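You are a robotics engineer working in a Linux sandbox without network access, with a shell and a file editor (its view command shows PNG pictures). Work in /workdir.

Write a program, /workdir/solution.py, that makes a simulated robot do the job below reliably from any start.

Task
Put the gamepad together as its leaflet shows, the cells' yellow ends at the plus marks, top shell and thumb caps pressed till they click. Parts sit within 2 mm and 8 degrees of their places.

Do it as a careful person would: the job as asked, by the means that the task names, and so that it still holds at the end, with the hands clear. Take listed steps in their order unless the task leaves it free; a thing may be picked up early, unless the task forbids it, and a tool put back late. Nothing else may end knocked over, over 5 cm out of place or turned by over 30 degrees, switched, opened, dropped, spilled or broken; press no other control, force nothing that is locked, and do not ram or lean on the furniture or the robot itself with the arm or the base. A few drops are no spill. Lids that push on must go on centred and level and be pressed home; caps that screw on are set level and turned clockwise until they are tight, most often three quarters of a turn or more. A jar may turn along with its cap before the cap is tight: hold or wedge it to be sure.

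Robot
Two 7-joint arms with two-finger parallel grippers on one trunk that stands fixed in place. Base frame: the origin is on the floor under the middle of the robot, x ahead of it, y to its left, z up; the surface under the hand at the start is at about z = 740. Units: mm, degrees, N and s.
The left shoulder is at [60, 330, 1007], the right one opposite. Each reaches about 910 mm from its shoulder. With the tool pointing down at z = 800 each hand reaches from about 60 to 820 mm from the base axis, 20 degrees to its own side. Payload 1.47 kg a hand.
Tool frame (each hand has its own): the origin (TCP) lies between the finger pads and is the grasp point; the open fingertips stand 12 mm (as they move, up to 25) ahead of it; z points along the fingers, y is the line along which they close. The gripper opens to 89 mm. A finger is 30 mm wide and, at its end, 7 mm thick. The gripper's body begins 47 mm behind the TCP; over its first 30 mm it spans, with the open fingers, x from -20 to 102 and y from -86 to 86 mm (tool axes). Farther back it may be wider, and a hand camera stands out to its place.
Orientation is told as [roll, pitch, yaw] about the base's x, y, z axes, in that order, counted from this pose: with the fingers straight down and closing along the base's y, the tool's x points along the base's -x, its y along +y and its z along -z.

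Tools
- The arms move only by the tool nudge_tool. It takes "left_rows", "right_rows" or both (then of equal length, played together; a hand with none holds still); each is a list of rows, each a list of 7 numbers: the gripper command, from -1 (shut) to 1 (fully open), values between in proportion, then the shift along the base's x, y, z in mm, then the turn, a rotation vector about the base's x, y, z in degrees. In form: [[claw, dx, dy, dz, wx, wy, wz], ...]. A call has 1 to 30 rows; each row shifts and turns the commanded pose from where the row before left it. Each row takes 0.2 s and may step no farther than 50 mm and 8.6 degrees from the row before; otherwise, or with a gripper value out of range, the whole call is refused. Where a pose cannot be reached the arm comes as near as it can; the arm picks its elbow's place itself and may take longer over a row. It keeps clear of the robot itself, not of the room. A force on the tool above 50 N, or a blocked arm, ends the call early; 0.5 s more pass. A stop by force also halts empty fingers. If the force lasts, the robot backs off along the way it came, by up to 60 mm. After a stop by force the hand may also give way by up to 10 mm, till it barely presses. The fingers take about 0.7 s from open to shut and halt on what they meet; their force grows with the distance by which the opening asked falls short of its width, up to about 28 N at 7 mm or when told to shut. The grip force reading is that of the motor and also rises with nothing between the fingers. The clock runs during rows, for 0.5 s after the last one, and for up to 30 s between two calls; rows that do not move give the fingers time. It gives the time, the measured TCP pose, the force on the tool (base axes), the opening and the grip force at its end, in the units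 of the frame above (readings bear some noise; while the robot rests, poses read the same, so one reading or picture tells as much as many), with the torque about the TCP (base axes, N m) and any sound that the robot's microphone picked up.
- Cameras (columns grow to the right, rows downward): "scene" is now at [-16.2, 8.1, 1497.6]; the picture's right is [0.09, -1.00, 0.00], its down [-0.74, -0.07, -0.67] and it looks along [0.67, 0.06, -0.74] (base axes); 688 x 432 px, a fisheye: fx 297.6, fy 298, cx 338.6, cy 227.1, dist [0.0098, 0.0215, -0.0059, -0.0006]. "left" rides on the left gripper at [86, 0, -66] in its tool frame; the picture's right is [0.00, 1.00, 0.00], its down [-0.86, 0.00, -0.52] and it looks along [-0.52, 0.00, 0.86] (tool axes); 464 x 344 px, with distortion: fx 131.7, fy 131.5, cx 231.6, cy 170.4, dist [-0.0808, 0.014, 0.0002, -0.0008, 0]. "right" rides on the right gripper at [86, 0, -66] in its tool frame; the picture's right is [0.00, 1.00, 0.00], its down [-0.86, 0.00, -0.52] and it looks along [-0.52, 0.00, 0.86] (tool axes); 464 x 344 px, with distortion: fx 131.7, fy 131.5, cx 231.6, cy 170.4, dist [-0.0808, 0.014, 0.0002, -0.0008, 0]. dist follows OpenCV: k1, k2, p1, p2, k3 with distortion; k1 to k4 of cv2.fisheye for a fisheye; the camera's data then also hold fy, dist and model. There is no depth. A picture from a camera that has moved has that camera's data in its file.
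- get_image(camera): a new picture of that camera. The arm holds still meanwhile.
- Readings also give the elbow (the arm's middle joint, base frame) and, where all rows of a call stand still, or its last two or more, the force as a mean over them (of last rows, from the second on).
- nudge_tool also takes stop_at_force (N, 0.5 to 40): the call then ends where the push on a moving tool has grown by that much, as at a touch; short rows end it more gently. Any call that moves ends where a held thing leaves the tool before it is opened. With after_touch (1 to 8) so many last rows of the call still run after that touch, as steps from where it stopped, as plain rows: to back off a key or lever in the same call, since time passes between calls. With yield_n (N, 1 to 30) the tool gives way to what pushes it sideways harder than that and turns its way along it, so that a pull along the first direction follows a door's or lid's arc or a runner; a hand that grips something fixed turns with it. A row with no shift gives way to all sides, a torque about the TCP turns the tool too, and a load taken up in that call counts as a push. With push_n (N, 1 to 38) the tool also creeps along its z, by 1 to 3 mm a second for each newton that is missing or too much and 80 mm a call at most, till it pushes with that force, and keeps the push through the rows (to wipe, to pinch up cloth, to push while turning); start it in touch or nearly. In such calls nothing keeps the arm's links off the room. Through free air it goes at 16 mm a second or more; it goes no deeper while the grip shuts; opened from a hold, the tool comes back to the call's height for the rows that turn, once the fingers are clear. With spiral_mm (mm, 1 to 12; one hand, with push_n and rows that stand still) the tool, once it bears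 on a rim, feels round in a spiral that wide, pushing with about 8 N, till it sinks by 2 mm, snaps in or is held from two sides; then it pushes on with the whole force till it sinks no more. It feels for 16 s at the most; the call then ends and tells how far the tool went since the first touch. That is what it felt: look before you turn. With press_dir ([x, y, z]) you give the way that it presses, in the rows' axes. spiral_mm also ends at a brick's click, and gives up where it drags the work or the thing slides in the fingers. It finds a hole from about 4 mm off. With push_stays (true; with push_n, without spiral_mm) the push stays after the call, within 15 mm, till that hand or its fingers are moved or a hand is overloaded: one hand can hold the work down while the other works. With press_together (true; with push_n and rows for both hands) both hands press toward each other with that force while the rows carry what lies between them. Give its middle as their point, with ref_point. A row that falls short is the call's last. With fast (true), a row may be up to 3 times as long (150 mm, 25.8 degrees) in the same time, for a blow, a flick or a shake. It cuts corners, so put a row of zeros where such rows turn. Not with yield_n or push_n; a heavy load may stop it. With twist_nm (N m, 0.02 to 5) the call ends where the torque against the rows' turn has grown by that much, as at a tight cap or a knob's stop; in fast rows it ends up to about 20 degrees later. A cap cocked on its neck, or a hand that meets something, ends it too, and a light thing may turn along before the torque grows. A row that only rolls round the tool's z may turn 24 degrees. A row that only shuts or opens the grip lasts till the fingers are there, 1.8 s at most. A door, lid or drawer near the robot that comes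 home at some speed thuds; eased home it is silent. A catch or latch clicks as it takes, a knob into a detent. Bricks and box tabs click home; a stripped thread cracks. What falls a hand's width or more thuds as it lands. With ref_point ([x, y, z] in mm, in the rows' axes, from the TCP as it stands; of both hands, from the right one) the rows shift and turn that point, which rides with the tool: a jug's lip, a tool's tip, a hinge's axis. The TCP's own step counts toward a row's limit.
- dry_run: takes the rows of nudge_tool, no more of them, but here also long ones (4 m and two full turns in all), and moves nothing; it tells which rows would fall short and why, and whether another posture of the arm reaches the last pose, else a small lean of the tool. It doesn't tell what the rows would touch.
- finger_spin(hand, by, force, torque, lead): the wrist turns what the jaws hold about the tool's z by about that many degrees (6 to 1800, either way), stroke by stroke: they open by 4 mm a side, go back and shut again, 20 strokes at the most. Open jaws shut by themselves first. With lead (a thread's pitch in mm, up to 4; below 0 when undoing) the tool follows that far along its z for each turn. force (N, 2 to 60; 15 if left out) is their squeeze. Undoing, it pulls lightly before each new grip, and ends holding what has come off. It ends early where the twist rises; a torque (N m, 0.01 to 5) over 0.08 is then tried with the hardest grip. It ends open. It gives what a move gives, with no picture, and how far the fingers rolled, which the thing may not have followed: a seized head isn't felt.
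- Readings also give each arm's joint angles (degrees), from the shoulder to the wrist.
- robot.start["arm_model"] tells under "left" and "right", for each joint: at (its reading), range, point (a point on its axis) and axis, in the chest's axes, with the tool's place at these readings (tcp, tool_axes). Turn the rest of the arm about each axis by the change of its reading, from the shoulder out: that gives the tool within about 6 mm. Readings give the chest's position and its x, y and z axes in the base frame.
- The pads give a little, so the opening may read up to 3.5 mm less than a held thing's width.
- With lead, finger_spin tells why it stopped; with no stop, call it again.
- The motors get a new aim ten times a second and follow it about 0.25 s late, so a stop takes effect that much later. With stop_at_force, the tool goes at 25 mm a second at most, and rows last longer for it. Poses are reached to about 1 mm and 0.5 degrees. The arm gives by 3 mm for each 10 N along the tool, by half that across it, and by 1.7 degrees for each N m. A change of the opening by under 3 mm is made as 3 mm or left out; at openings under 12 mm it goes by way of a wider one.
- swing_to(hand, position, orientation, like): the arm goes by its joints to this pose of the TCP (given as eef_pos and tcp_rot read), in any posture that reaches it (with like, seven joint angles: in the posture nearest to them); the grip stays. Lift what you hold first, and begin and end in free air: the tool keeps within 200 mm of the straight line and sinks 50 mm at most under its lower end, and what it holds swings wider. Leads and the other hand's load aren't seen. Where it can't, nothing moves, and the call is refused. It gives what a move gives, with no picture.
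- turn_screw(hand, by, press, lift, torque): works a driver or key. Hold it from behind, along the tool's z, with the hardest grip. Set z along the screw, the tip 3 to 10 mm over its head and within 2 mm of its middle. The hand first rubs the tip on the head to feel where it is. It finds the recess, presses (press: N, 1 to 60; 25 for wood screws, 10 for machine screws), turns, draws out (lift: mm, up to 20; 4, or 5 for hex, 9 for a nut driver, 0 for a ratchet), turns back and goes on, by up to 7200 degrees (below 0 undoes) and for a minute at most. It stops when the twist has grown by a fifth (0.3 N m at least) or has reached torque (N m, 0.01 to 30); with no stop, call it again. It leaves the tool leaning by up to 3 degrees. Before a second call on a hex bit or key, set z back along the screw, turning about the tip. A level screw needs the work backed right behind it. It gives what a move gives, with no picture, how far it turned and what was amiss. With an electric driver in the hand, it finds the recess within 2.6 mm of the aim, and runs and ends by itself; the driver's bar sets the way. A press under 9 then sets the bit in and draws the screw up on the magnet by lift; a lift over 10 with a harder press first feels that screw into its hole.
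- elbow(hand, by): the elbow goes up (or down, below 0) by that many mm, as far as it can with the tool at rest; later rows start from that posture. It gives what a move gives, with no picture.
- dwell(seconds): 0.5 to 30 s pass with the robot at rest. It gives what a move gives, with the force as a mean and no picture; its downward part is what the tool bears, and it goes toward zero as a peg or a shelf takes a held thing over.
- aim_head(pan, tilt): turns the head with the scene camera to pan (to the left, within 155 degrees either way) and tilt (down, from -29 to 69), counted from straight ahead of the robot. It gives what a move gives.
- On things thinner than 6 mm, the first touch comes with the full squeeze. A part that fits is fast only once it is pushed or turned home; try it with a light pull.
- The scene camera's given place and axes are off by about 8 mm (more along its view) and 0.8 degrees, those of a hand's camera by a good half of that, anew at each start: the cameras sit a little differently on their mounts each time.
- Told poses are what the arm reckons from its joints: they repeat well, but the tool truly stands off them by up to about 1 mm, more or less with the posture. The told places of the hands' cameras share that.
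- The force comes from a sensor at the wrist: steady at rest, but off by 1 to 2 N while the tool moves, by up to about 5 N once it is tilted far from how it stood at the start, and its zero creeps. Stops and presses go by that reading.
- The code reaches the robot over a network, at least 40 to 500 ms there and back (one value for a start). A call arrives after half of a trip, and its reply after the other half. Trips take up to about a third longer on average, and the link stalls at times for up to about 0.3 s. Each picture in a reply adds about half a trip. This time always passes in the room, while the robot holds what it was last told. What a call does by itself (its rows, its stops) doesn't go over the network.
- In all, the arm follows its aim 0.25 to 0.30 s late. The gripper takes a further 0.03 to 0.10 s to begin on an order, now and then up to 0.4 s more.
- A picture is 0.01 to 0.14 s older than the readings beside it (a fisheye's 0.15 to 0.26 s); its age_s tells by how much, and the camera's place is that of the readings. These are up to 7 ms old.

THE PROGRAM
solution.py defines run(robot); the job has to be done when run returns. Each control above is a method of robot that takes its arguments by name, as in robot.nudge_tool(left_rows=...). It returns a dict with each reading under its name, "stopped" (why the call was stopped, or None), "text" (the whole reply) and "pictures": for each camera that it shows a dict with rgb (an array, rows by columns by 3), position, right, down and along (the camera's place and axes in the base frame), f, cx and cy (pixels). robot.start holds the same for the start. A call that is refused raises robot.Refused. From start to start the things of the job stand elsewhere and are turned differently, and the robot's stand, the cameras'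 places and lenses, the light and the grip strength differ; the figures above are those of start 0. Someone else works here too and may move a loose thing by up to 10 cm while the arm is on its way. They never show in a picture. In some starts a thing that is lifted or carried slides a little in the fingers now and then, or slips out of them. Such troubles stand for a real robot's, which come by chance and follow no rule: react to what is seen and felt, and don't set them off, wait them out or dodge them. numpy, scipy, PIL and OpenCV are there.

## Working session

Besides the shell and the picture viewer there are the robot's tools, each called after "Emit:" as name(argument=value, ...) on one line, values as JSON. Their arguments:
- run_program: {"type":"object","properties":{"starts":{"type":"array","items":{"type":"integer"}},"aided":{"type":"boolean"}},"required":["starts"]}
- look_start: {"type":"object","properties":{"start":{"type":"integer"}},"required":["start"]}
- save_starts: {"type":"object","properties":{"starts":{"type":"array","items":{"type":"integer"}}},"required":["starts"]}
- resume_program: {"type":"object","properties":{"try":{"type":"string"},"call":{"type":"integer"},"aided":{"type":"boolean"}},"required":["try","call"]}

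Start 0 reads:
time_s: 0.0
left_eef_pos: [449.8, 107.2, 982.5]
left_tcp_rot: [0.0, 0.0, 0.0]
left_wrist_force: [0.0, 0.0, 0.0]
left_wrist_torque: [0.0, 0.0, 0.0]
left_grip_width: 88.8
left_grasp_force: 0.0
left_joint angles: [26.9, -4.4, 2.8, 119.3, 0.2, 65.0, -150.5]
left_elbow: [85.0, 313.8, 1303.1]
right_eef_pos: [384.1, -258.7, 1091.5]
right_tcp_rot: [0.0, -0.1, 0.0]
right_wrist_force: [0.0, 0.0, 0.0]
right_wrist_torque: [0.0, 0.0, 0.0]
right_grip_width: 88.8
right_grasp_force: 0.0
right_joint angles: [74.6, -42.9, -40.6, 121.4, -26.4, 93.3, -139.1]
right_elbow: [48.0, -503.2, 1249.1]
chest position: [0.0, 0.2, 1006.9]
chest axes: [[1.0, 0.0004, 0.0], [-0.0004, 1.0, 0.0], [0.0, 0.0, 1.0]]
head pan, tilt: [5.4, 47.6]
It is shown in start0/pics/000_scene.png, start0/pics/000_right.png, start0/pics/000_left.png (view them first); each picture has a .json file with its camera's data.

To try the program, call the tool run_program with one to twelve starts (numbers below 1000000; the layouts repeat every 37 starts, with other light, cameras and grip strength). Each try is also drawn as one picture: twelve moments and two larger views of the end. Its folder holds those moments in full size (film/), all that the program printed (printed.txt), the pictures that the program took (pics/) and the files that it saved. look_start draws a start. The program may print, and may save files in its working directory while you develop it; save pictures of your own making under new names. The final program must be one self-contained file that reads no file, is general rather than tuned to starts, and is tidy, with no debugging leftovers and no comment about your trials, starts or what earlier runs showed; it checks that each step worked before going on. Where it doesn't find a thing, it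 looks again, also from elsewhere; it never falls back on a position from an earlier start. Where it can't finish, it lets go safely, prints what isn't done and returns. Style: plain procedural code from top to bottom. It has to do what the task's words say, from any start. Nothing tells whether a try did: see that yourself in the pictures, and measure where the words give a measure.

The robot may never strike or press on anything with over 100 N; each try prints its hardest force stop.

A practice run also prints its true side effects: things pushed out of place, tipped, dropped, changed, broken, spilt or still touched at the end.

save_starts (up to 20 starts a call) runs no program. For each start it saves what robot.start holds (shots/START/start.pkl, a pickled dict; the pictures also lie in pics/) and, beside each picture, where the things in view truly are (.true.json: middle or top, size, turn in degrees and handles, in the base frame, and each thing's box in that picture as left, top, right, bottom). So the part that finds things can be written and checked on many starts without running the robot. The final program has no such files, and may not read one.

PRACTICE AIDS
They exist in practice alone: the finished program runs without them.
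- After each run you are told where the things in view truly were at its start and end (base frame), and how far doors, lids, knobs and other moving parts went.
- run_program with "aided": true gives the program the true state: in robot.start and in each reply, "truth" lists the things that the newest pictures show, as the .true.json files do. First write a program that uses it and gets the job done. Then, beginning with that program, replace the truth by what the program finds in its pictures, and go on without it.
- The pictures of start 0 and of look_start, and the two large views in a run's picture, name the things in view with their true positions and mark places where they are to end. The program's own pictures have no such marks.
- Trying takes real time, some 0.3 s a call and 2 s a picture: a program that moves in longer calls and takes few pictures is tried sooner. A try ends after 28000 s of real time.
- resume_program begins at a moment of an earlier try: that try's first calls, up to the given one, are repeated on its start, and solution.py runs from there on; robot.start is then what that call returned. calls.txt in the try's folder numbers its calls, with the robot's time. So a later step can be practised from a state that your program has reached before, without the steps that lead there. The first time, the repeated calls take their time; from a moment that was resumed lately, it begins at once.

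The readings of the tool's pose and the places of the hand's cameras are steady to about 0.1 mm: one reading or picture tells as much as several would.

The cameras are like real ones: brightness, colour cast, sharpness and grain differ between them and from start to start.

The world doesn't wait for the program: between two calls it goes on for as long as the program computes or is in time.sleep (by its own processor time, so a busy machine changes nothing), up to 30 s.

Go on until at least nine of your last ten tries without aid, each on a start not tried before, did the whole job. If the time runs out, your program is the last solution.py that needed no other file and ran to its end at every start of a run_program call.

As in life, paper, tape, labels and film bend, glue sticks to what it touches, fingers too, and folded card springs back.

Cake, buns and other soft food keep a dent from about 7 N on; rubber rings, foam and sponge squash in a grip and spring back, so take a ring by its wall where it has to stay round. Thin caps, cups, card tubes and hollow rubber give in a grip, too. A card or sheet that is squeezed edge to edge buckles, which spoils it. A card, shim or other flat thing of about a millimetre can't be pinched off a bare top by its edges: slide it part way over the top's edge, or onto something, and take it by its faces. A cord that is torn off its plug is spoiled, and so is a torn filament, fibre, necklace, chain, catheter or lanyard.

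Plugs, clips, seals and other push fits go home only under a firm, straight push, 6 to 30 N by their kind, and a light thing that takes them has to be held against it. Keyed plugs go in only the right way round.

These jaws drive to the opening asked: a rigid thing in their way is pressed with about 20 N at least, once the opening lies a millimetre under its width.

```bash
cd /workdir; ls -laR . | head -50; cat start0/pics/*.json; nproc; free -g; python3 -c "import cv2, numpy, scipy; print(cv2.__version__, numpy.__version__, scipy.__version__)"
```

```text
.:
total 16
drwxr-xr-x  4 agent agent 4096 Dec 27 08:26 .
drwxr-xr-x 22 root  root  4096 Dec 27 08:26 ..
drwxr-xr-x  2 agent agent 4096 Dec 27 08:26 pics
drwxr-xr-x  3 agent agent 4096 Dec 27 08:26 start0

./pics:
total 8
drwxr-xr-x 2 agent agent 4096 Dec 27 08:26 .
drwxr-xr-x 4 agent agent 4096 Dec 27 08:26 ..

./start0:
total 12
drwxr-xr-x 3 agent agent 4096 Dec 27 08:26 .
drwxr-xr-x 4 agent agent 4096 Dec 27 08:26 ..
drwxr-xr-x 2 agent agent 4096 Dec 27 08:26 pics

./start0/pics:
total 920
drwxr-xr-x 2 agent agent   4096 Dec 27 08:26 .
drwxr-xr-x 3 agent agent   4096 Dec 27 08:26 ..
-rw-r--r-- 1 agent agent    273 Jan  1  1970 000_left.json
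-rw-r--r-- 1 agent agent 231891 Jan  1  1970 000_left.png
-rw-r--r-- 1 agent agent    272 Jan  1  1970 000_right.json
-rw-r--r-- 1 agent agent 255833 Jan  1  1970 000_right.png
-rw-r--r-- 1 agent agent    269 Jan  1  1970 000_scene.json
-rw-r--r-- 1 agent agent 429187 Jan  1  1970 000_scene.png
{"position": [363.8, 107.7, 1048.9], "right": [0.0015, 1.0, -0.0009], "down": [0.8554, -0.0009, 0.5178], "along": [0.5178, -0.0016, -0.8554], "f": 131.7, "cx": 231.6, "cy": 170.4, "fy": 131.5, "dist": [-0.0808, 0.014, 0.0002, -0.0008, 0], "model": "radial", "age_s": 0.035}{"position": [297.5, -259.0, 1156.6], "right": [0.0016, 1.0, -0.0007], "down": [0.8548, -0.001, 0.5189], "along": [0.5189, -0.0014, -0.8548], "f": 131.7, "cx": 231.6, "cy": 170.4, "fy": 131.5, "dist": [-0.0808, 0.014, 0.0002, -0.0008, 0], "model": "radial", "age_s": 0.05}{"position": [-16.2, 8.1, 1497.6], "right": [0.0947, -0.9955, 0.0], "down": [-0.7353, -0.07, -0.6741], "along": [0.6711, 0.0639, -0.7386], "f": 297.6, "cx": 338.6, "cy": 227.1, "fy": 298.0, "dist": [0.0098, 0.0215, -0.0059, -0.0006], "model": "fisheye", "age_s": 0.205}2
               total        used        free      shared  buff/cache   available
Mem:               3           0           3           0           0           3
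Swap:              0           0           0
4.12.0 2.3.5 1.16.1
```

View /workdir/start0/pics/000_scene.png

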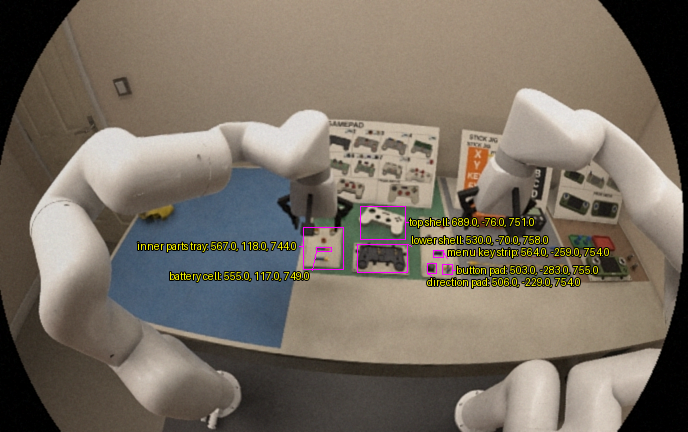

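View /workdir/start0/pics/000_right.png

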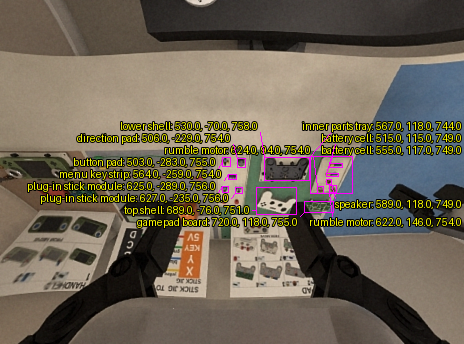

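View /workdir/start0/pics/000_left.png

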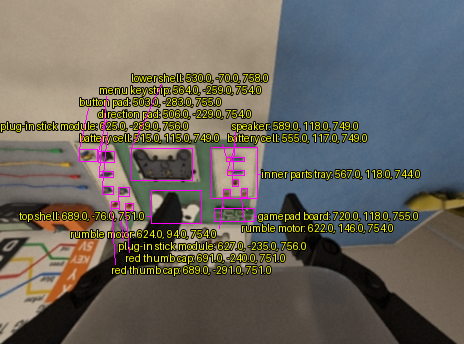

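Emit:
save_starts(starts=[0,1,2,3,4,5,6,7,8,9,10,11,12,13,14,15,16,17,18,19])

```text
shots/0: start.pkl, pics/000_scene.true.json, pics/000_right.true.json, pics/000_left.true.json
shots/1: start.pkl, pics/000_scene.true.json, pics/000_right.true.json, pics/000_left.true.json
shots/2: start.pkl, pics/000_scene.true.json, pics/000_right.true.json, pics/000_left.true.json
shots/3: start.pkl, pics/000_scene.true.json, pics/000_right.true.json, pics/000_left.true.json
shots/4: start.pkl, pics/000_scene.true.json, pics/000_right.true.json, pics/000_left.true.json
shots/5: start.pkl, pics/000_scene.true.json, pics/000_right.true.json, pics/000_left.true.json
shots/6: start.pkl, pics/000_scene.true.json, pics/000_right.true.json, pics/000_left.true.json
shots/7: start.pkl, pics/000_scene.true.json, pics/000_right.true.json, pics/000_left.true.json
shots/8: start.pkl, pics/000_scene.true.json, pics/000_right.true.json, pics/000_left.true.json
shots/9: start.pkl, pics/000_scene.true.json, pics/000_right.true.json, pics/000_left.true.json
shots/10: start.pkl, pics/000_scene.true.json, pics/000_right.true.json, pics/000_left.true.json
shots/11: start.pkl, pics/000_scene.true.json, pics/000_right.true.json, pics/000_left.true.json
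shots/12: start.pkl, pics/000_scene.true.json, pics/000_right.true.json, pics/000_left.true.json
shots/13: start.pkl, pics/000_scene.true.json, pics/000_right.true.json, pics/000_left.true.json
shots/14: start.pkl, pics/000_scene.true.json, pics/000_right.true.json, pics/000_left.true.json
shots/15: start.pkl, pics/000_scene.true.json, pics/000_right.true.json, pics/000_left.true.json
shots/16: start.pkl, pics/000_scene.true.json, pics/000_right.true.json, pics/000_left.true.json
shots/17: start.pkl, pics/000_scene.true.json, pics/000_right.true.json, pics/000_left.true.json
shots/18: start.pkl, pics/000_scene.true.json, pics/000_right.true.json, pics/000_left.true.json
shots/19: start.pkl, pics/000_scene.true.json, pics/000_right.true.json, pics/000_left.true.json
```

Emit:
look_start(start=1)

```text
time_s: 0.0
left_eef_pos: [436.3, 155.7, 1017.4]
left_tcp_rot: [0.0, 0.0, 0.1]
left_wrist_force: [0.0, 0.0, 0.0]
left_wrist_torque: [0.0, 0.0, 0.0]
left_grip_width: 88.7
left_grasp_force: 0.1
left_joint angles: [39.7, -12.4, -13.5, 121.4, -3.1, 70.7, -152.4]
left_elbow: [56.8, 348.0, 1303.9]
right_eef_pos: [520.6, -309.8, 1026.4]
right_tcp_rot: [0.0, 0.0, 0.0]
right_wrist_force: [0.0, 0.0, 0.0]
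right_wrist_torque: [0.0, 0.0, 0.0]
right_grip_width: 88.7
right_grasp_force: 0.0
right_joint angles: [-83.2, 34.5, 104.2, 108.9, -33.7, 82.2, -151.0]
right_elbow: [128.9, -477.9, 1256.1]
chest position: [-0.0, 0.0, 1006.9]
chest axes: [[1.0, 0.0004, 0.0], [-0.0004, 1.0, 0.0], [0.0, 0.0, 1.0]]
head pan, tilt: [3.2, 56.4]
pictures: runs/002_start1/pics/000_scene.png, runs/002_start1/pics/000_right.png, runs/002_start1/pics/000_left.png
```

```bash
cd /workdir; ls -R shots/0 runs; python3 -c "
import json,pickle
for c in ['scene','left','right']:
    d=json.load(open(f'shots/0/pics/000_{c}.true.json'))
    print(c, type(d))
    if isinstance(d,dict):
        for k,v in d.items():
            if isinstance(v,list):
                for x in v: print('  ',x)
            else: print(k,v)
    else:
        for x in d: print('  ',x)
s=pickle.load(open('shots/0/start.pkl','rb'))
for k,v in s.items():
    if k=='pictures':
        for c,p in v.items(): print(c,{a:(b if a!='rgb' else b.shape) for a,b in p.items()})
    else: print(k,v)
"
```

```text
runs:
002_start1

runs/002_start1:
pics

runs/002_start1/pics:
000_left.json
000_left.png
000_right.json
000_right.png
000_scene.json
000_scene.png

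shots/0:
pics
start.pkl

shots/0/pics:
000_left.json
000_left.png
000_left.true.json
000_right.json
000_right.png
000_right.true.json
000_scene.json
000_scene.png
000_scene.true.json
scene <class 'dict'>
time_s 0.0
   {'name': 'rumble motor', 'centre': [622.0, 146.0, 754.0], 'size': [20.0, 20.0, 20.0], 'yaw': -88.0, 'tilt': 0, 'foot_top_z': [744.0, 764.0]}
   {'name': 'battery cell', 'centre': [555.0, 117.0, 749.0], 'size': [44.0, 10.0, 10.0], 'yaw': -88.0, 'tilt': 0, 'foot_top_z': [744.0, 754.0], 'box': [316, 247, 331, 251]}
   {'name': 'rumble motor', 'centre': [624.0, 94.0, 754.0], 'size': [20.0, 20.0, 20.0], 'yaw': -88.0, 'tilt': 0, 'foot_top_z': [744.0, 764.0]}
   {'name': 'battery cell', 'centre': [515.0, 115.0, 749.0], 'size': [44.0, 10.0, 10.0], 'yaw': -88.0, 'tilt': 0, 'foot_top_z': [744.0, 754.0]}
   {'name': 'speaker', 'centre': [589.0, 118.0, 749.0], 'size': [18.0, 18.0, 10.0], 'yaw': -88.0, 'tilt': 0, 'foot_top_z': [744.0, 754.0]}
   {'name': 'gamepad board', 'centre': [720.0, 118.0, 755.0], 'size': [131.0, 49.0, 7.0], 'yaw': -95.0, 'tilt': 0, 'foot_top_z': [752.0, 759.0]}
   {'name': 'plug-in stick module', 'centre': [627.0, -235.0, 756.0], 'size': [24.0, 21.0, 24.0], 'yaw': -93.0, 'tilt': 0, 'foot_top_z': [744.0, 767.0]}
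   {'name': 'plug-in stick module', 'centre': [625.0, -289.0, 756.0], 'size': [24.0, 21.0, 24.0], 'yaw': -93.0, 'tilt': 0, 'foot_top_z': [744.0, 767.0]}
   {'name': 'direction pad', 'centre': [506.0, -229.0, 754.0], 'size': [26.0, 26.0, 21.0], 'yaw': -93.0, 'tilt': 0, 'foot_top_z': [744.0, 765.0], 'box': [427, 263, 436, 273]}
   {'name': 'button pad', 'centre': [503.0, -283.0, 755.0], 'size': [27.0, 27.0, 21.0], 'yaw': -93.0, 'tilt': 0, 'foot_top_z': [744.0, 765.0], 'box': [442, 264, 452, 274]}
   {'name': 'menu key strip', 'centre': [564.0, -259.0, 754.0], 'size': [32.0, 9.0, 20.0], 'yaw': -93.0, 'tilt': 0, 'foot_top_z': [744.0, 764.0], 'box': [433, 250, 443, 257]}
   {'name': 'top shell', 'centre': [689.0, -76.0, 751.0], 'size': [153.0, 89.0, 22.0], 'yaw': -110.0, 'tilt': 0, 'foot_top_z': [740.0, 762.0], 'box': [360, 206, 405, 239]}
   {'name': 'red thumb cap', 'centre': [691.0, -240.0, 751.0], 'size': [18.0, 18.0, 15.0], 'yaw': -93.0, 'tilt': 0, 'foot_top_z': [744.0, 759.0]}
   {'name': 'red thumb cap', 'centre': [689.0, -291.0, 751.0], 'size': [18.0, 18.0, 15.0], 'yaw': -93.0, 'tilt': 0, 'foot_top_z': [744.0, 759.0]}
   {'name': 'inner parts tray', 'centre': [567.0, 118.0, 744.0], 'size': [116.0, 164.0, 9.0], 'yaw': -88.0, 'tilt': 0, 'foot_top_z': [740.0, 749.0], 'box': [303, 227, 343, 269]}
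   {'name': 'lower shell', 'centre': [530.0, -70.0, 758.0], 'size': [153.0, 89.0, 20.0], 'yaw': -90.0, 'tilt': 0, 'foot_top_z': [748.0, 768.0], 'box': [357, 244, 407, 272]}
left <class 'dict'>
time_s 0.0
   {'name': 'rumble motor', 'centre': [622.0, 146.0, 754.0], 'size': [20.0, 20.0, 20.0], 'yaw': -88.0, 'tilt': 0, 'foot_top_z': [744.0, 764.0], 'box': [241, 188, 247, 197]}
   {'name': 'battery cell', 'centre': [555.0, 117.0, 749.0], 'size': [44.0, 10.0, 10.0], 'yaw': -88.0, 'tilt': 0, 'foot_top_z': [744.0, 754.0], 'box': [227, 170, 244, 175]}
   {'name': 'rumble motor', 'centre': [624.0, 94.0, 754.0], 'size': [20.0, 20.0, 20.0], 'yaw': -88.0, 'tilt': 0, 'foot_top_z': [744.0, 764.0], 'box': [223, 189, 230, 197]}
   {'name': 'battery cell', 'centre': [515.0, 115.0, 749.0], 'size': [44.0, 10.0, 10.0], 'yaw': -88.0, 'tilt': 0, 'foot_top_z': [744.0, 754.0], 'box': [226, 157, 244, 161]}
   {'name': 'speaker', 'centre': [589.0, 118.0, 749.0], 'size': [18.0, 18.0, 10.0], 'yaw': -88.0, 'tilt': 0, 'foot_top_z': [744.0, 754.0], 'box': [232, 179, 238, 186]}
   {'name': 'gamepad board', 'centre': [720.0, 118.0, 755.0], 'size': [131.0, 49.0, 7.0], 'yaw': -95.0, 'tilt': 0, 'foot_top_z': [752.0, 759.0], 'box': [214, 208, 254, 221]}
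   {'name': 'plug-in stick module', 'centre': [627.0, -235.0, 756.0], 'size': [24.0, 21.0, 24.0], 'yaw': -93.0, 'tilt': 0, 'foot_top_z': [744.0, 767.0], 'box': [118, 187, 129, 196]}
   {'name': 'plug-in stick module', 'centre': [625.0, -289.0, 756.0], 'size': [24.0, 21.0, 24.0], 'yaw': -93.0, 'tilt': 0, 'foot_top_z': [744.0, 767.0], 'box': [102, 186, 113, 194]}
   {'name': 'direction pad', 'centre': [506.0, -229.0, 754.0], 'size': [26.0, 26.0, 21.0], 'yaw': -93.0, 'tilt': 0, 'foot_top_z': [744.0, 765.0], 'box': [98, 151, 114, 162]}
   {'name': 'button pad', 'centre': [503.0, -283.0, 755.0], 'size': [27.0, 27.0, 21.0], 'yaw': -93.0, 'tilt': 0, 'foot_top_z': [744.0, 765.0], 'box': [79, 149, 97, 161]}
   {'name': 'menu key strip', 'centre': [564.0, -259.0, 754.0], 'size': [32.0, 9.0, 20.0], 'yaw': -93.0, 'tilt': 0, 'foot_top_z': [744.0, 764.0], 'box': [99, 171, 113, 177]}
   {'name': 'top shell', 'centre': [689.0, -76.0, 751.0], 'size': [153.0, 89.0, 22.0], 'yaw': -110.0, 'tilt': 0, 'foot_top_z': [740.0, 762.0], 'box': [151, 190, 201, 223]}
   {'name': 'red thumb cap', 'centre': [691.0, -240.0, 751.0], 'size': [18.0, 18.0, 15.0], 'yaw': -93.0, 'tilt': 0, 'foot_top_z': [744.0, 759.0], 'box': [125, 203, 133, 210]}
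   {'name': 'red thumb cap', 'centre': [689.0, -291.0, 751.0], 'size': [18.0, 18.0, 15.0], 'yaw': -93.0, 'tilt': 0, 'foot_top_z': [744.0, 759.0], 'box': [111, 201, 119, 208]}
   {'name': 'inner parts tray', 'centre': [567.0, 118.0, 744.0], 'size': [116.0, 164.0, 9.0], 'yaw': -88.0, 'tilt': 0, 'foot_top_z': [740.0, 749.0], 'box': [211, 147, 257, 198]}
   {'name': 'lower shell', 'centre': [530.0, -70.0, 758.0], 'size': [153.0, 89.0, 20.0], 'yaw': -90.0, 'tilt': 0, 'foot_top_z': [748.0, 768.0], 'box': [131, 148, 192, 180]}
right <class 'dict'>
time_s 0.0
   {'name': 'rumble motor', 'centre': [622.0, 146.0, 754.0], 'size': [20.0, 20.0, 20.0], 'yaw': -88.0, 'tilt': 0, 'foot_top_z': [744.0, 764.0], 'box': [329, 185, 336, 192]}
   {'name': 'battery cell', 'centre': [555.0, 117.0, 749.0], 'size': [44.0, 10.0, 10.0], 'yaw': -88.0, 'tilt': 0, 'foot_top_z': [744.0, 754.0], 'box': [326, 173, 338, 176]}
   {'name': 'rumble motor', 'centre': [624.0, 94.0, 754.0], 'size': [20.0, 20.0, 20.0], 'yaw': -88.0, 'tilt': 0, 'foot_top_z': [744.0, 764.0], 'box': [317, 186, 323, 193]}
   {'name': 'battery cell', 'centre': [515.0, 115.0, 749.0], 'size': [44.0, 10.0, 10.0], 'yaw': -88.0, 'tilt': 0, 'foot_top_z': [744.0, 754.0], 'box': [329, 163, 342, 167]}
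   {'name': 'speaker', 'centre': [589.0, 118.0, 749.0], 'size': [18.0, 18.0, 10.0], 'yaw': -88.0, 'tilt': 0, 'foot_top_z': [744.0, 754.0], 'box': [326, 179, 331, 184]}
   {'name': 'gamepad board', 'centre': [720.0, 118.0, 755.0], 'size': [131.0, 49.0, 7.0], 'yaw': -95.0, 'tilt': 0, 'foot_top_z': [752.0, 759.0], 'box': [304, 201, 333, 212]}
   {'name': 'plug-in stick module', 'centre': [627.0, -235.0, 756.0], 'size': [24.0, 21.0, 24.0], 'yaw': -93.0, 'tilt': 0, 'foot_top_z': [744.0, 767.0], 'box': [235, 187, 242, 193]}
   {'name': 'plug-in stick module', 'centre': [625.0, -289.0, 756.0], 'size': [24.0, 21.0, 24.0], 'yaw': -93.0, 'tilt': 0, 'foot_top_z': [744.0, 767.0], 'box': [222, 186, 228, 192]}
   {'name': 'direction pad', 'centre': [506.0, -229.0, 754.0], 'size': [26.0, 26.0, 21.0], 'yaw': -93.0, 'tilt': 0, 'foot_top_z': [744.0, 765.0], 'box': [237, 158, 245, 167]}
   {'name': 'button pad', 'centre': [503.0, -283.0, 755.0], 'size': [27.0, 27.0, 21.0], 'yaw': -93.0, 'tilt': 0, 'foot_top_z': [744.0, 765.0], 'box': [222, 157, 230, 166]}
   {'name': 'menu key strip', 'centre': [564.0, -259.0, 754.0], 'size': [32.0, 9.0, 20.0], 'yaw': -93.0, 'tilt': 0, 'foot_top_z': [744.0, 764.0], 'box': [228, 174, 236, 179]}
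   {'name': 'top shell', 'centre': [689.0, -76.0, 751.0], 'size': [153.0, 89.0, 22.0], 'yaw': -110.0, 'tilt': 0, 'foot_top_z': [740.0, 762.0], 'box': [256, 187, 296, 214]}
   {'name': 'red thumb cap', 'centre': [691.0, -240.0, 751.0], 'size': [18.0, 18.0, 15.0], 'yaw': -93.0, 'tilt': 0, 'foot_top_z': [744.0, 759.0]}
   {'name': 'red thumb cap', 'centre': [689.0, -291.0, 751.0], 'size': [18.0, 18.0, 15.0], 'yaw': -93.0, 'tilt': 0, 'foot_top_z': [744.0, 759.0]}
   {'name': 'inner parts tray', 'centre': [567.0, 118.0, 744.0], 'size': [116.0, 164.0, 9.0], 'yaw': -88.0, 'tilt': 0, 'foot_top_z': [740.0, 749.0], 'box': [310, 156, 352, 193]}
   {'name': 'lower shell', 'centre': [530.0, -70.0, 758.0], 'size': [153.0, 89.0, 20.0], 'yaw': -90.0, 'tilt': 0, 'foot_top_z': [748.0, 768.0], 'box': [264, 157, 309, 180]}
stopped None
text time_s: 0.0
left_eef_pos: [449.8, 107.2, 982.5]
left_tcp_rot: [0.0, 0.0, 0.0]
left_wrist_force: [0.0, 0.0, 0.0]
left_wrist_torque: [0.0, 0.0, 0.0]
left_grip_width: 88.8
left_grasp_force: 0.0
left_joint angles: [26.9, -4.4, 2.8, 119.3, 0.2, 65.0, -150.5]
left_elbow: [85.0, 313.8, 1303.1]
right_eef_pos: [384.1, -258.7, 1091.5]
right_tcp_rot: [0.0, -0.1, 0.0]
right_wrist_force: [0.0, 0.0, 0.0]
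right_wrist_torque: [0.0, 0.0, 0.0]
right_grip_width: 88.8
right_grasp_force: 0.0
right_joint angles: [74.6, -42.9, -40.6, 121.4, -26.4, 93.3, -139.1]
right_elbow: [48.0, -503.2, 1249.1]
chest position: [0.0, 0.2, 1006.9]
chest axes: [[1.0, 0.0004, 0.0], [-0.0004, 1.0, 0.0], [0.0, 0.0, 1.0]]
head pan, tilt: [5.4, 47.6]
time_s 0.0
left_eef_pos [449.8, 107.2, 982.5]
left_tcp_rot [0.0, 0.0, 0.0]
left_wrist_force [0.0, 0.0, 0.0]
left_wrist_torque [0.0, 0.0, 0.0]
left_grip_width 88.8
left_grasp_force 0.0
left_joint angles [26.9, -4.4, 2.8, 119.3, 0.2, 65.0, -150.5]
left_elbow [85.0, 313.8, 1303.1]
right_eef_pos [384.1, -258.7, 1091.5]
right_tcp_rot [0.0, -0.1, 0.0]
right_wrist_force [0.0, 0.0, 0.0]
right_wrist_torque [0.0, 0.0, 0.0]
right_grip_width 88.8
right_grasp_force 0.0
right_joint angles [74.6, -42.9, -40.6, 121.4, -26.4, 93.3, -139.1]
right_elbow [48.0, -503.2, 1249.1]
chest position [0.0, 0.2, 1006.9]
chest axes [[1.0, 0.0004, 0.0], [-0.0004, 1.0, 0.0], [0.0, 0.0, 1.0]]
head pan, tilt [5.4, 47.6]
scene {'position': array([ -16.2,    8.1, 1497.6]), 'right': array([ 0.0947, -0.9955,  0.    ]), 'down': array([-0.7353, -0.07  , -0.6741]), 'along': array([ 0.6711,  0.0639, -0.7386]), 'f': 297.6, 'cx': 338.6, 'cy': 227.1, 'fy': 298.0, 'dist': array([ 0.0098,  0.0215, -0.0059, -0.0006]), 'model': 'fisheye', 'age_s': 0.205, 'rgb': (432, 688, 3)}
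right {'position': array([ 297.5, -259. , 1156.6]), 'right': array([ 1.6e-03,  1.0e+00, -7.0e-04]), 'down': array([ 0.8548, -0.001 ,  0.5189]), 'along': array([ 0.5189, -0.0014, -0.8548]), 'f': 131.7, 'cx': 231.6, 'cy': 170.4, 'fy': 131.5, 'dist': array([-0.0808,  0.014 ,  0.0002, -0.0008,  0.    ]), 'model': 'radial', 'age_s': 0.05, 'rgb': (344, 464, 3)}
left {'position': array([ 363.8,  107.7, 1048.9]), 'right': array([ 1.5e-03,  1.0e+00, -9.0e-04]), 'down': array([ 0.8554, -0.0009,  0.5178]), 'along': array([ 0.5178, -0.0016, -0.8554]), 'f': 131.7, 'cx': 231.6, 'cy': 170.4, 'fy': 131.5, 'dist': array([-0.0808,  0.014 ,  0.0002, -0.0008,  0.    ]), 'model': 'radial', 'age_s': 0.035, 'rgb': (344, 464, 3)}
arm_model {'left': {'at': [26.89, -4.4, 2.81, 119.33, 0.25, 65.05, -150.46], 'range': [[-175.0, 175.0], [-116.0, 118.0], [-175.0, 175.0], [-3.0, 181.0], [-175.0, 175.0], [-95.0, 178.0], [-175.0, 175.0]], 'point': [[60.0, 330.0, 0.0], [60.0, 330.0, 0.0], [40.0, 340.2, 292.1], [85.4, 314.2, 296.2], [383.8, 144.5, 222.0], [383.8, 144.5, 222.0], [449.9, 106.9, 125.1]], 'axis': [[0.0, 0.0, -1.0], [0.4522, 0.8919, 0.0], [0.0684, -0.0347, -0.9971], [0.4952, 0.8687, 0.0038], [-0.7885, 0.4477, 0.4216], [0.4937, 0.8697, -0.0002], [-0.0002, 0.0003, 1.0]], 'slides': [False, False, False, False, False, False, False], 'tcp': [449.9, 106.9, -24.7], 'tool_axes': [[-1.0, 0.0006, -0.0002], [0.0006, 1.0, -0.0003], [0.0002, -0.0003, -1.0]]}, 'right': {'at': [74.63, -42.88, -40.62, 121.42, -26.41, 93.31, -139.14], 'range': [[-175.0, 175.0], [-116.0, 118.0], [-175.0, 175.0], [-3.0, 181.0], [-175.0, 175.0], [-95.0, 178.0], [-175.0, 175.0]], 'point': [[60.0, -330.0, 0.0], [60.0, -330.0, 0.0], [7.2, -522.3, 214.7], [47.9, -503.2, 241.8], [326.0, -308.4, 331.3], [326.0, -308.4, 331.3], [383.7,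 -258.7, 234.4]], 'axis': [[0.0, 0.0, 1.0], [-0.9643, 0.265, 0.0], [-0.1803, -0.6562, 0.7328], [-0.6054, 0.6612, 0.4431], [0.7555, 0.6525, 0.0588], [-0.6535, 0.7569, -0.0011], [0.0015, -0.0001, -1.0]], 'slides': [False, False, False, False, False, False, False], 'tcp': [383.9, -258.7, 84.6], 'tool_axes': [[-1.0, 0.0009, -0.0015], [0.0009, 1.0, -0.0001], [0.0015, -0.0001, -1.0]]}}
```

View /workdir/runs/002_start1/pics/000_scene.png

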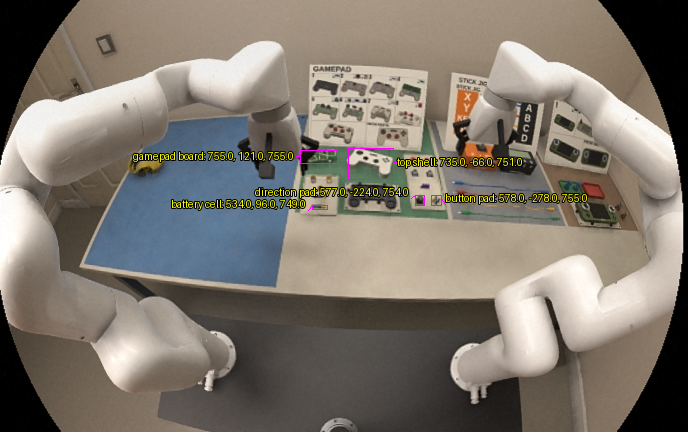

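Emit:
save_starts(starts=[20,21,22,23,24,25,26,27,28,29,30,31,32,33,34,35,36])

```text
shots/20: start.pkl, pics/000_scene.true.json, pics/000_right.true.json, pics/000_left.true.json
shots/21: start.pkl, pics/000_scene.true.json, pics/000_right.true.json, pics/000_left.true.json
shots/22: start.pkl, pics/000_scene.true.json, pics/000_right.true.json, pics/000_left.true.json
shots/23: start.pkl, pics/000_scene.true.json, pics/000_right.true.json, pics/000_left.true.json
shots/24: start.pkl, pics/000_scene.true.json, pics/000_right.true.json, pics/000_left.true.json
shots/25: start.pkl, pics/000_scene.true.json, pics/000_right.true.json, pics/000_left.true.json
shots/26: start.pkl, pics/000_scene.true.json, pics/000_right.true.json, pics/000_left.true.json
shots/27: start.pkl, pics/000_scene.true.json, pics/000_right.true.json, pics/000_left.true.json
shots/28: start.pkl, pics/000_scene.true.json, pics/000_right.true.json, pics/000_left.true.json
shots/29: start.pkl, pics/000_scene.true.json, pics/000_right.true.json, pics/000_left.true.json
shots/30: start.pkl, pics/000_scene.true.json, pics/000_right.true.json, pics/000_left.true.json
shots/31: start.pkl, pics/000_scene.true.json, pics/000_right.true.json, pics/000_left.true.json
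shots/32: start.pkl, pics/000_scene.true.json, pics/000_right.true.json, pics/000_left.true.json
shots/33: start.pkl, pics/000_scene.true.json, pics/000_right.true.json, pics/000_left.true.json
shots/34: start.pkl, pics/000_scene.true.json, pics/000_right.true.json, pics/000_left.true.json
shots/35: start.pkl, pics/000_scene.true.json, pics/000_right.true.json, pics/000_left.true.json
shots/36: start.pkl, pics/000_scene.true.json, pics/000_right.true.json, pics/000_left.true.json
```

```bash
cd /workdir; mkdir -p dev; cat > dev/stats.py <<'E'
import json,pickle,numpy as np
for s in range(37):
    try: d=json.load(open(f'shots/{s}/pics/000_scene.true.json'))
    except Exception as e: continue
    k=[k for k in d if isinstance(d[k],list)][0]
    st=pickle.load(open(f'shots/{s}/start.pkl','rb'))
    o={}
    for x in d[k]: o.setdefault(x['name'],[]).append(x)
    def f(n):
        return ' '.join('%d,%d,%d/%d'%(*x['centre'],x['yaw']) for x in o.get(n,[]))
    print(s,'LS',f('lower shell'),'TS',f('top shell'),'B',f('gamepad board'),'T',f('inner parts tray'),'M',f('menu key strip'), len(d[k]), [n for n in o if 'cap' in n], np.round(st['left_eef_pos']),np.round(st['right_eef_pos']))
E
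python3 dev/stats.py
python3 -c "
import cv2,pickle
s=pickle.load(open('shots/1/start.pkl','rb'))
im=s['pictures']['scene']['rgb'][50:240,280:480,::-1]
cv2.imwrite('dev/a.png',cv2.resize(im,None,fx=6,fy=6,interpolation=cv2.INTER_CUBIC))
"
```

```text
0 LS 530,-70,758/-90 TS 689,-76,751/-110 B 720,118,755/-95 T 567,118,744/-88 M 564,-259,754/-93 16 ['red thumb cap'] [450. 107. 982.] [ 384. -259. 1092.]
1 LS  TS 735,-66,751/-109 B 755,121,755/-78 T  M 637,-249,754/-89 16 ['red thumb cap'] [ 436.  156. 1017.] [ 521. -310. 1026.]
2 LS 530,-20,758/-90 TS 673,-9,751/-102 B 712,176,755/-90 T 568,189,744/-78 M 585,-206,754/-85 16 ['red thumb cap'] [434. 158. 990.] [ 397. -237. 1062.]
3 LS  TS 709,-21,751/-86 B 779,187,755/-98 T  M 602,-198,754/-98 16 ['red thumb cap'] [ 434.  161. 1066.] [ 420. -194. 1011.]
4 LS  TS 768,-18,751/-87 B 808,189,755/-80 T  M 645,-194,754/-88 16 ['red thumb cap'] [ 454.  664. 1012.] [ 453. -213. 1087.]
5 LS  TS 719,-140,751/76 B 765,62,755/-90 T  M 641,-314,754/-86 16 [] [ 388.   53. 1089.] [ 406. -348. 1054.]
6 LS 580,-70,758/-90 TS 736,-95,751/31 B 785,138,755/-91 T 635,113,744/-90 M 612,-258,754/-91 16 ['red thumb cap'] [ 440.  143. 1025.] [ 393. -246. 1091.]
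7 LS  TS 787,-67,751/-100 B 812,105,755/-81 T  M 645,-262,754/-95 16 ['red thumb cap'] [ 386.  563. 1085.] [ 547. -349. 1006.]
8 LS 530,-70,758/-90 TS 676,-66,751/-86 B 714,109,755/-87 T 563,125,744/-72 M 564,-257,754/-84 16 ['red thumb cap'] [ 453.   94. 1045.] [ 405. -224. 1065.]
9 LS  TS 755,-30,751/-90 B 766,145,755/-90 T 618,187,744/-74 M 624,-195,754/-89 16 ['red thumb cap'] [573. 231. 985.] [ 542. -250.  984.]
10 LS 530,30,758/-90 TS 673,12,751/102 B 712,260,755/-101 T 557,213,744/-104 M 587,-155,754/-92 16 ['red thumb cap'] [ 464.  170. 1047.] [ 438. -152. 1060.]
11 LS  TS 712,1,751/-82 B 734,232,755/-103 T 577,230,744/-116 M 598,-168,754/-94 16 ['red thumb cap'] [ 453.  237. 1046.] [ 441. -141. 1025.]
12 LS  TS 681,8,751/163 B 708,208,755/-66 T 532,204,744/-92 M 553,-215,754/-92 16 ['red thumb cap'] [ 420.  193. 1015.] [ 416. -203. 1023.]
13 LS 580,-20,758/-90 TS 737,-31,751/12 B 771,153,755/-113 T 609,185,744/-108 M 588,-205,754/-92 16 ['red thumb cap'] [ 434.  159. 1070.] [ 365. -140. 1090.]
14 LS 580,30,758/-90 TS 744,13,751/-65 B 772,189,755/-85 T 600,229,744/-94 M 612,-167,754/-91 15 ['red thumb cap'] [ 413.  210. 1074.] [ 356. -600. 1090.]
15 LS 580,30,758/-90 TS 733,14,751/-94 B 766,195,755/-90 T 634,197,744/-87 M 615,-160,754/-87 16 [] [ 420.  194. 1058.] [ 423. -187. 1064.]
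16 LS 580,-70,758/-90 TS 726,-63,751/157 B 776,141,755/-74 T  M 620,-244,754/-91 16 [] [ 376.  111. 1086.] [ 394. -243. 1057.]
17 LS 530,80,758/-90 TS 698,82,751/-89 B 707,245,755/-82 T  M 586,-102,754/-99 16 ['red thumb cap'] [ 417.  200. 1091.] [ 472. -641. 1055.]
18 LS 580,-20,758/-90 TS 729,-31,751/-169 B 749,214,755/-87 T 587,180,744/-88 M 649,-189,754/-94 16 ['red thumb cap'] [ 447.  120. 1013.] [ 400. -232. 1068.]
19 LS 580,80,758/-90 TS 702,105,751/-89 B 758,297,755/-84 T 588,277,744/-81 M 593,-108,754/-87 16 ['red thumb cap'] [ 410.  215. 1031.] [ 370. -129. 1072.]
20 LS 530,-20,758/-90 TS 693,5,751/98 B 709,171,755/-92 T 558,190,744/-83 M 560,-182,754/-89 16 ['red thumb cap'] [477. 184. 988.] [ 430. -171. 1072.]
21 LS  TS 775,-11,751/-89 B 816,181,755/-82 T  M 645,-167,754/-93 16 ['red thumb cap'] [ 482.  230. 1003.] [ 522. -216.  994.]
22 LS  TS 765,-36,751/-83 B 760,152,755/-88 T  M 611,-201,754/-89 16 [] [ 378.  102. 1067.] [ 438. -222. 1059.]
23 LS 530,30,758/-90 TS 710,51,751/88 B 724,254,755/-79 T  M 604,-158,754/-88 16 ['red thumb cap'] [ 437.  150. 1032.] [ 439. -146. 1027.]
24 LS  TS 755,-30,751/-90 B 758,129,755/-90 T 623,148,744/-94 M 636,-188,754/-94 16 ['red thumb cap'] [494. 202. 986.] [ 414. -207. 1018.]
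25 LS  TS 781,-111,751/-91 B 783,55,755/-99 T 636,99,744/-95 M 653,-294,754/-89 16 ['red thumb cap'] [ 442.  139. 1050.] [ 409. -317. 1034.]
26 LS  TS 697,13,751/-88 B 696,219,755/-82 T 544,196,744/-93 M 583,-153,754/-97 16 [] [ 414.  206. 1092.] [ 417. -202. 1077.]
27 LS 530,-70,758/-90 TS 690,-74,751/131 B 709,159,755/-80 T 551,127,744/-110 M 562,-262,754/-88 16 ['red thumb cap'] [ 448.  117. 1014.] [ 390. -250. 1080.]
28 LS 580,-70,758/-90 TS 729,-67,751/-106 B 758,109,755/-94 T 600,135,744/-92 M 618,-249,754/-88 16 ['red thumb cap'] [ 453.   95. 1019.] [ 381. -262. 1091.]
29 LS 530,-70,758/-90 TS 687,-60,751/0 B 716,144,755/-91 T 528,138,744/-100 M 581,-268,754/-87 16 [] [ 379.  101. 1069.] [ 400. -232. 1043.]
30 LS  TS 686,54,751/-157 B 723,232,755/-93 T  M 596,-108,754/-94 16 ['red thumb cap'] [ 445.  263. 1075.] [ 485. -124. 1030.]
31 LS  TS 720,25,751/-115 B 753,237,755/-79 T 596,209,744/-97 M 607,-153,754/-99 16 ['red thumb cap'] [ 430.  170. 1042.] [ 408. -218. 1037.]
32 LS  TS 706,-82,751/-90 B 703,170,755/-101 T  M 567,-266,754/-83 16 ['red thumb cap'] [ 379.  100. 1071.] [ 430. -319. 1052.]
33 LS 580,-20,758/-90 TS 739,-43,751/173 B 753,168,755/-60 T 583,183,744/-78 M 658,-219,754/-92 16 ['red thumb cap'] [ 449.  115. 1024.] [ 430. -171. 1050.]
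34 LS  TS 740,37,751/171 B 749,187,755/-99 T  M 597,-113,754/-94 16 [] [ 408.  217. 1091.] [ 428. -177. 1073.]
35 LS  TS 716,-66,751/-99 B 745,130,755/-111 T  M 594,-248,754/-91 16 ['red thumb cap'] [ 375.  113. 1073.] [ 446. -305.  996.]
36 LS  TS 721,13,751/-61 B 727,244,755/-83 T  M 619,-163,754/-94 16 ['red thumb cap'] [ 368.  136. 1084.] [ 440. -678.  998.]
```

View /workdir/dev/a.png

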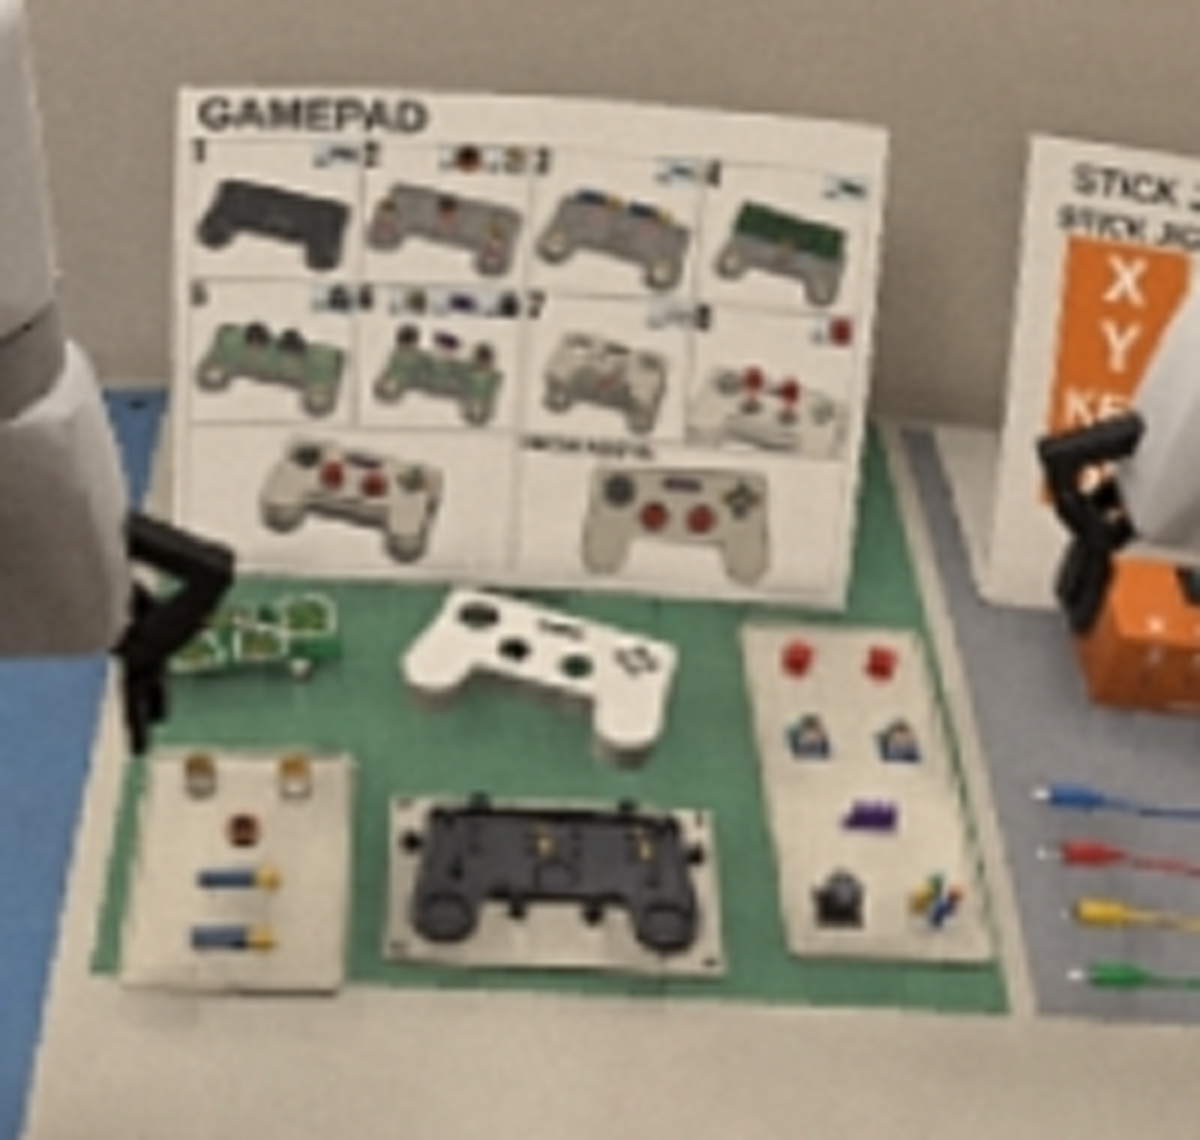

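```bash
cd /workdir; cat > dev/mos.py <<'E'
import cv2,pickle,numpy as np,sys
def proj(p,P):
    d=np.asarray(P,float)-p['position']
    x,y,z=d@p['right'],d@p['down'],d@p['along']
    r=np.hypot(x,y);th=np.arctan2(r,z);k=p['dist']
    td=th*(1+k[0]*th**2+k[1]*th**4+k[2]*th**6+k[3]*th**8)
    return p['cx']+p['f']*td*x/r,p['cy']+p['fy']*td*y/r
T=[]
for s in map(int,sys.argv[1:]):
    st=pickle.load(open(f'shots/{s}/start.pkl','rb'));p=st['pictures']['scene']
    X,Y=np.meshgrid(np.arange(950,380,-1.7),np.arange(450,-450,-1.7),indexing='ij')
    u,v=proj(p,np.dstack([X,Y,X*0+750]))
    im=cv2.remap(p['rgb'][...,::-1].copy(),u.astype('f4'),v.astype('f4'),cv2.INTER_CUBIC)
    cv2.putText(im,str(s),(5,25),0,0.9,(0,0,255),2)
    T.append(im)
cv2.imwrite('dev/a.png',np.vstack([np.hstack(T[i:i+3]) for i in range(0,len(T),3)]))
E
python3 dev/mos.py 3 4 5 7 9 12 13 14 17 21 29 36
```

```text
(no output)
```

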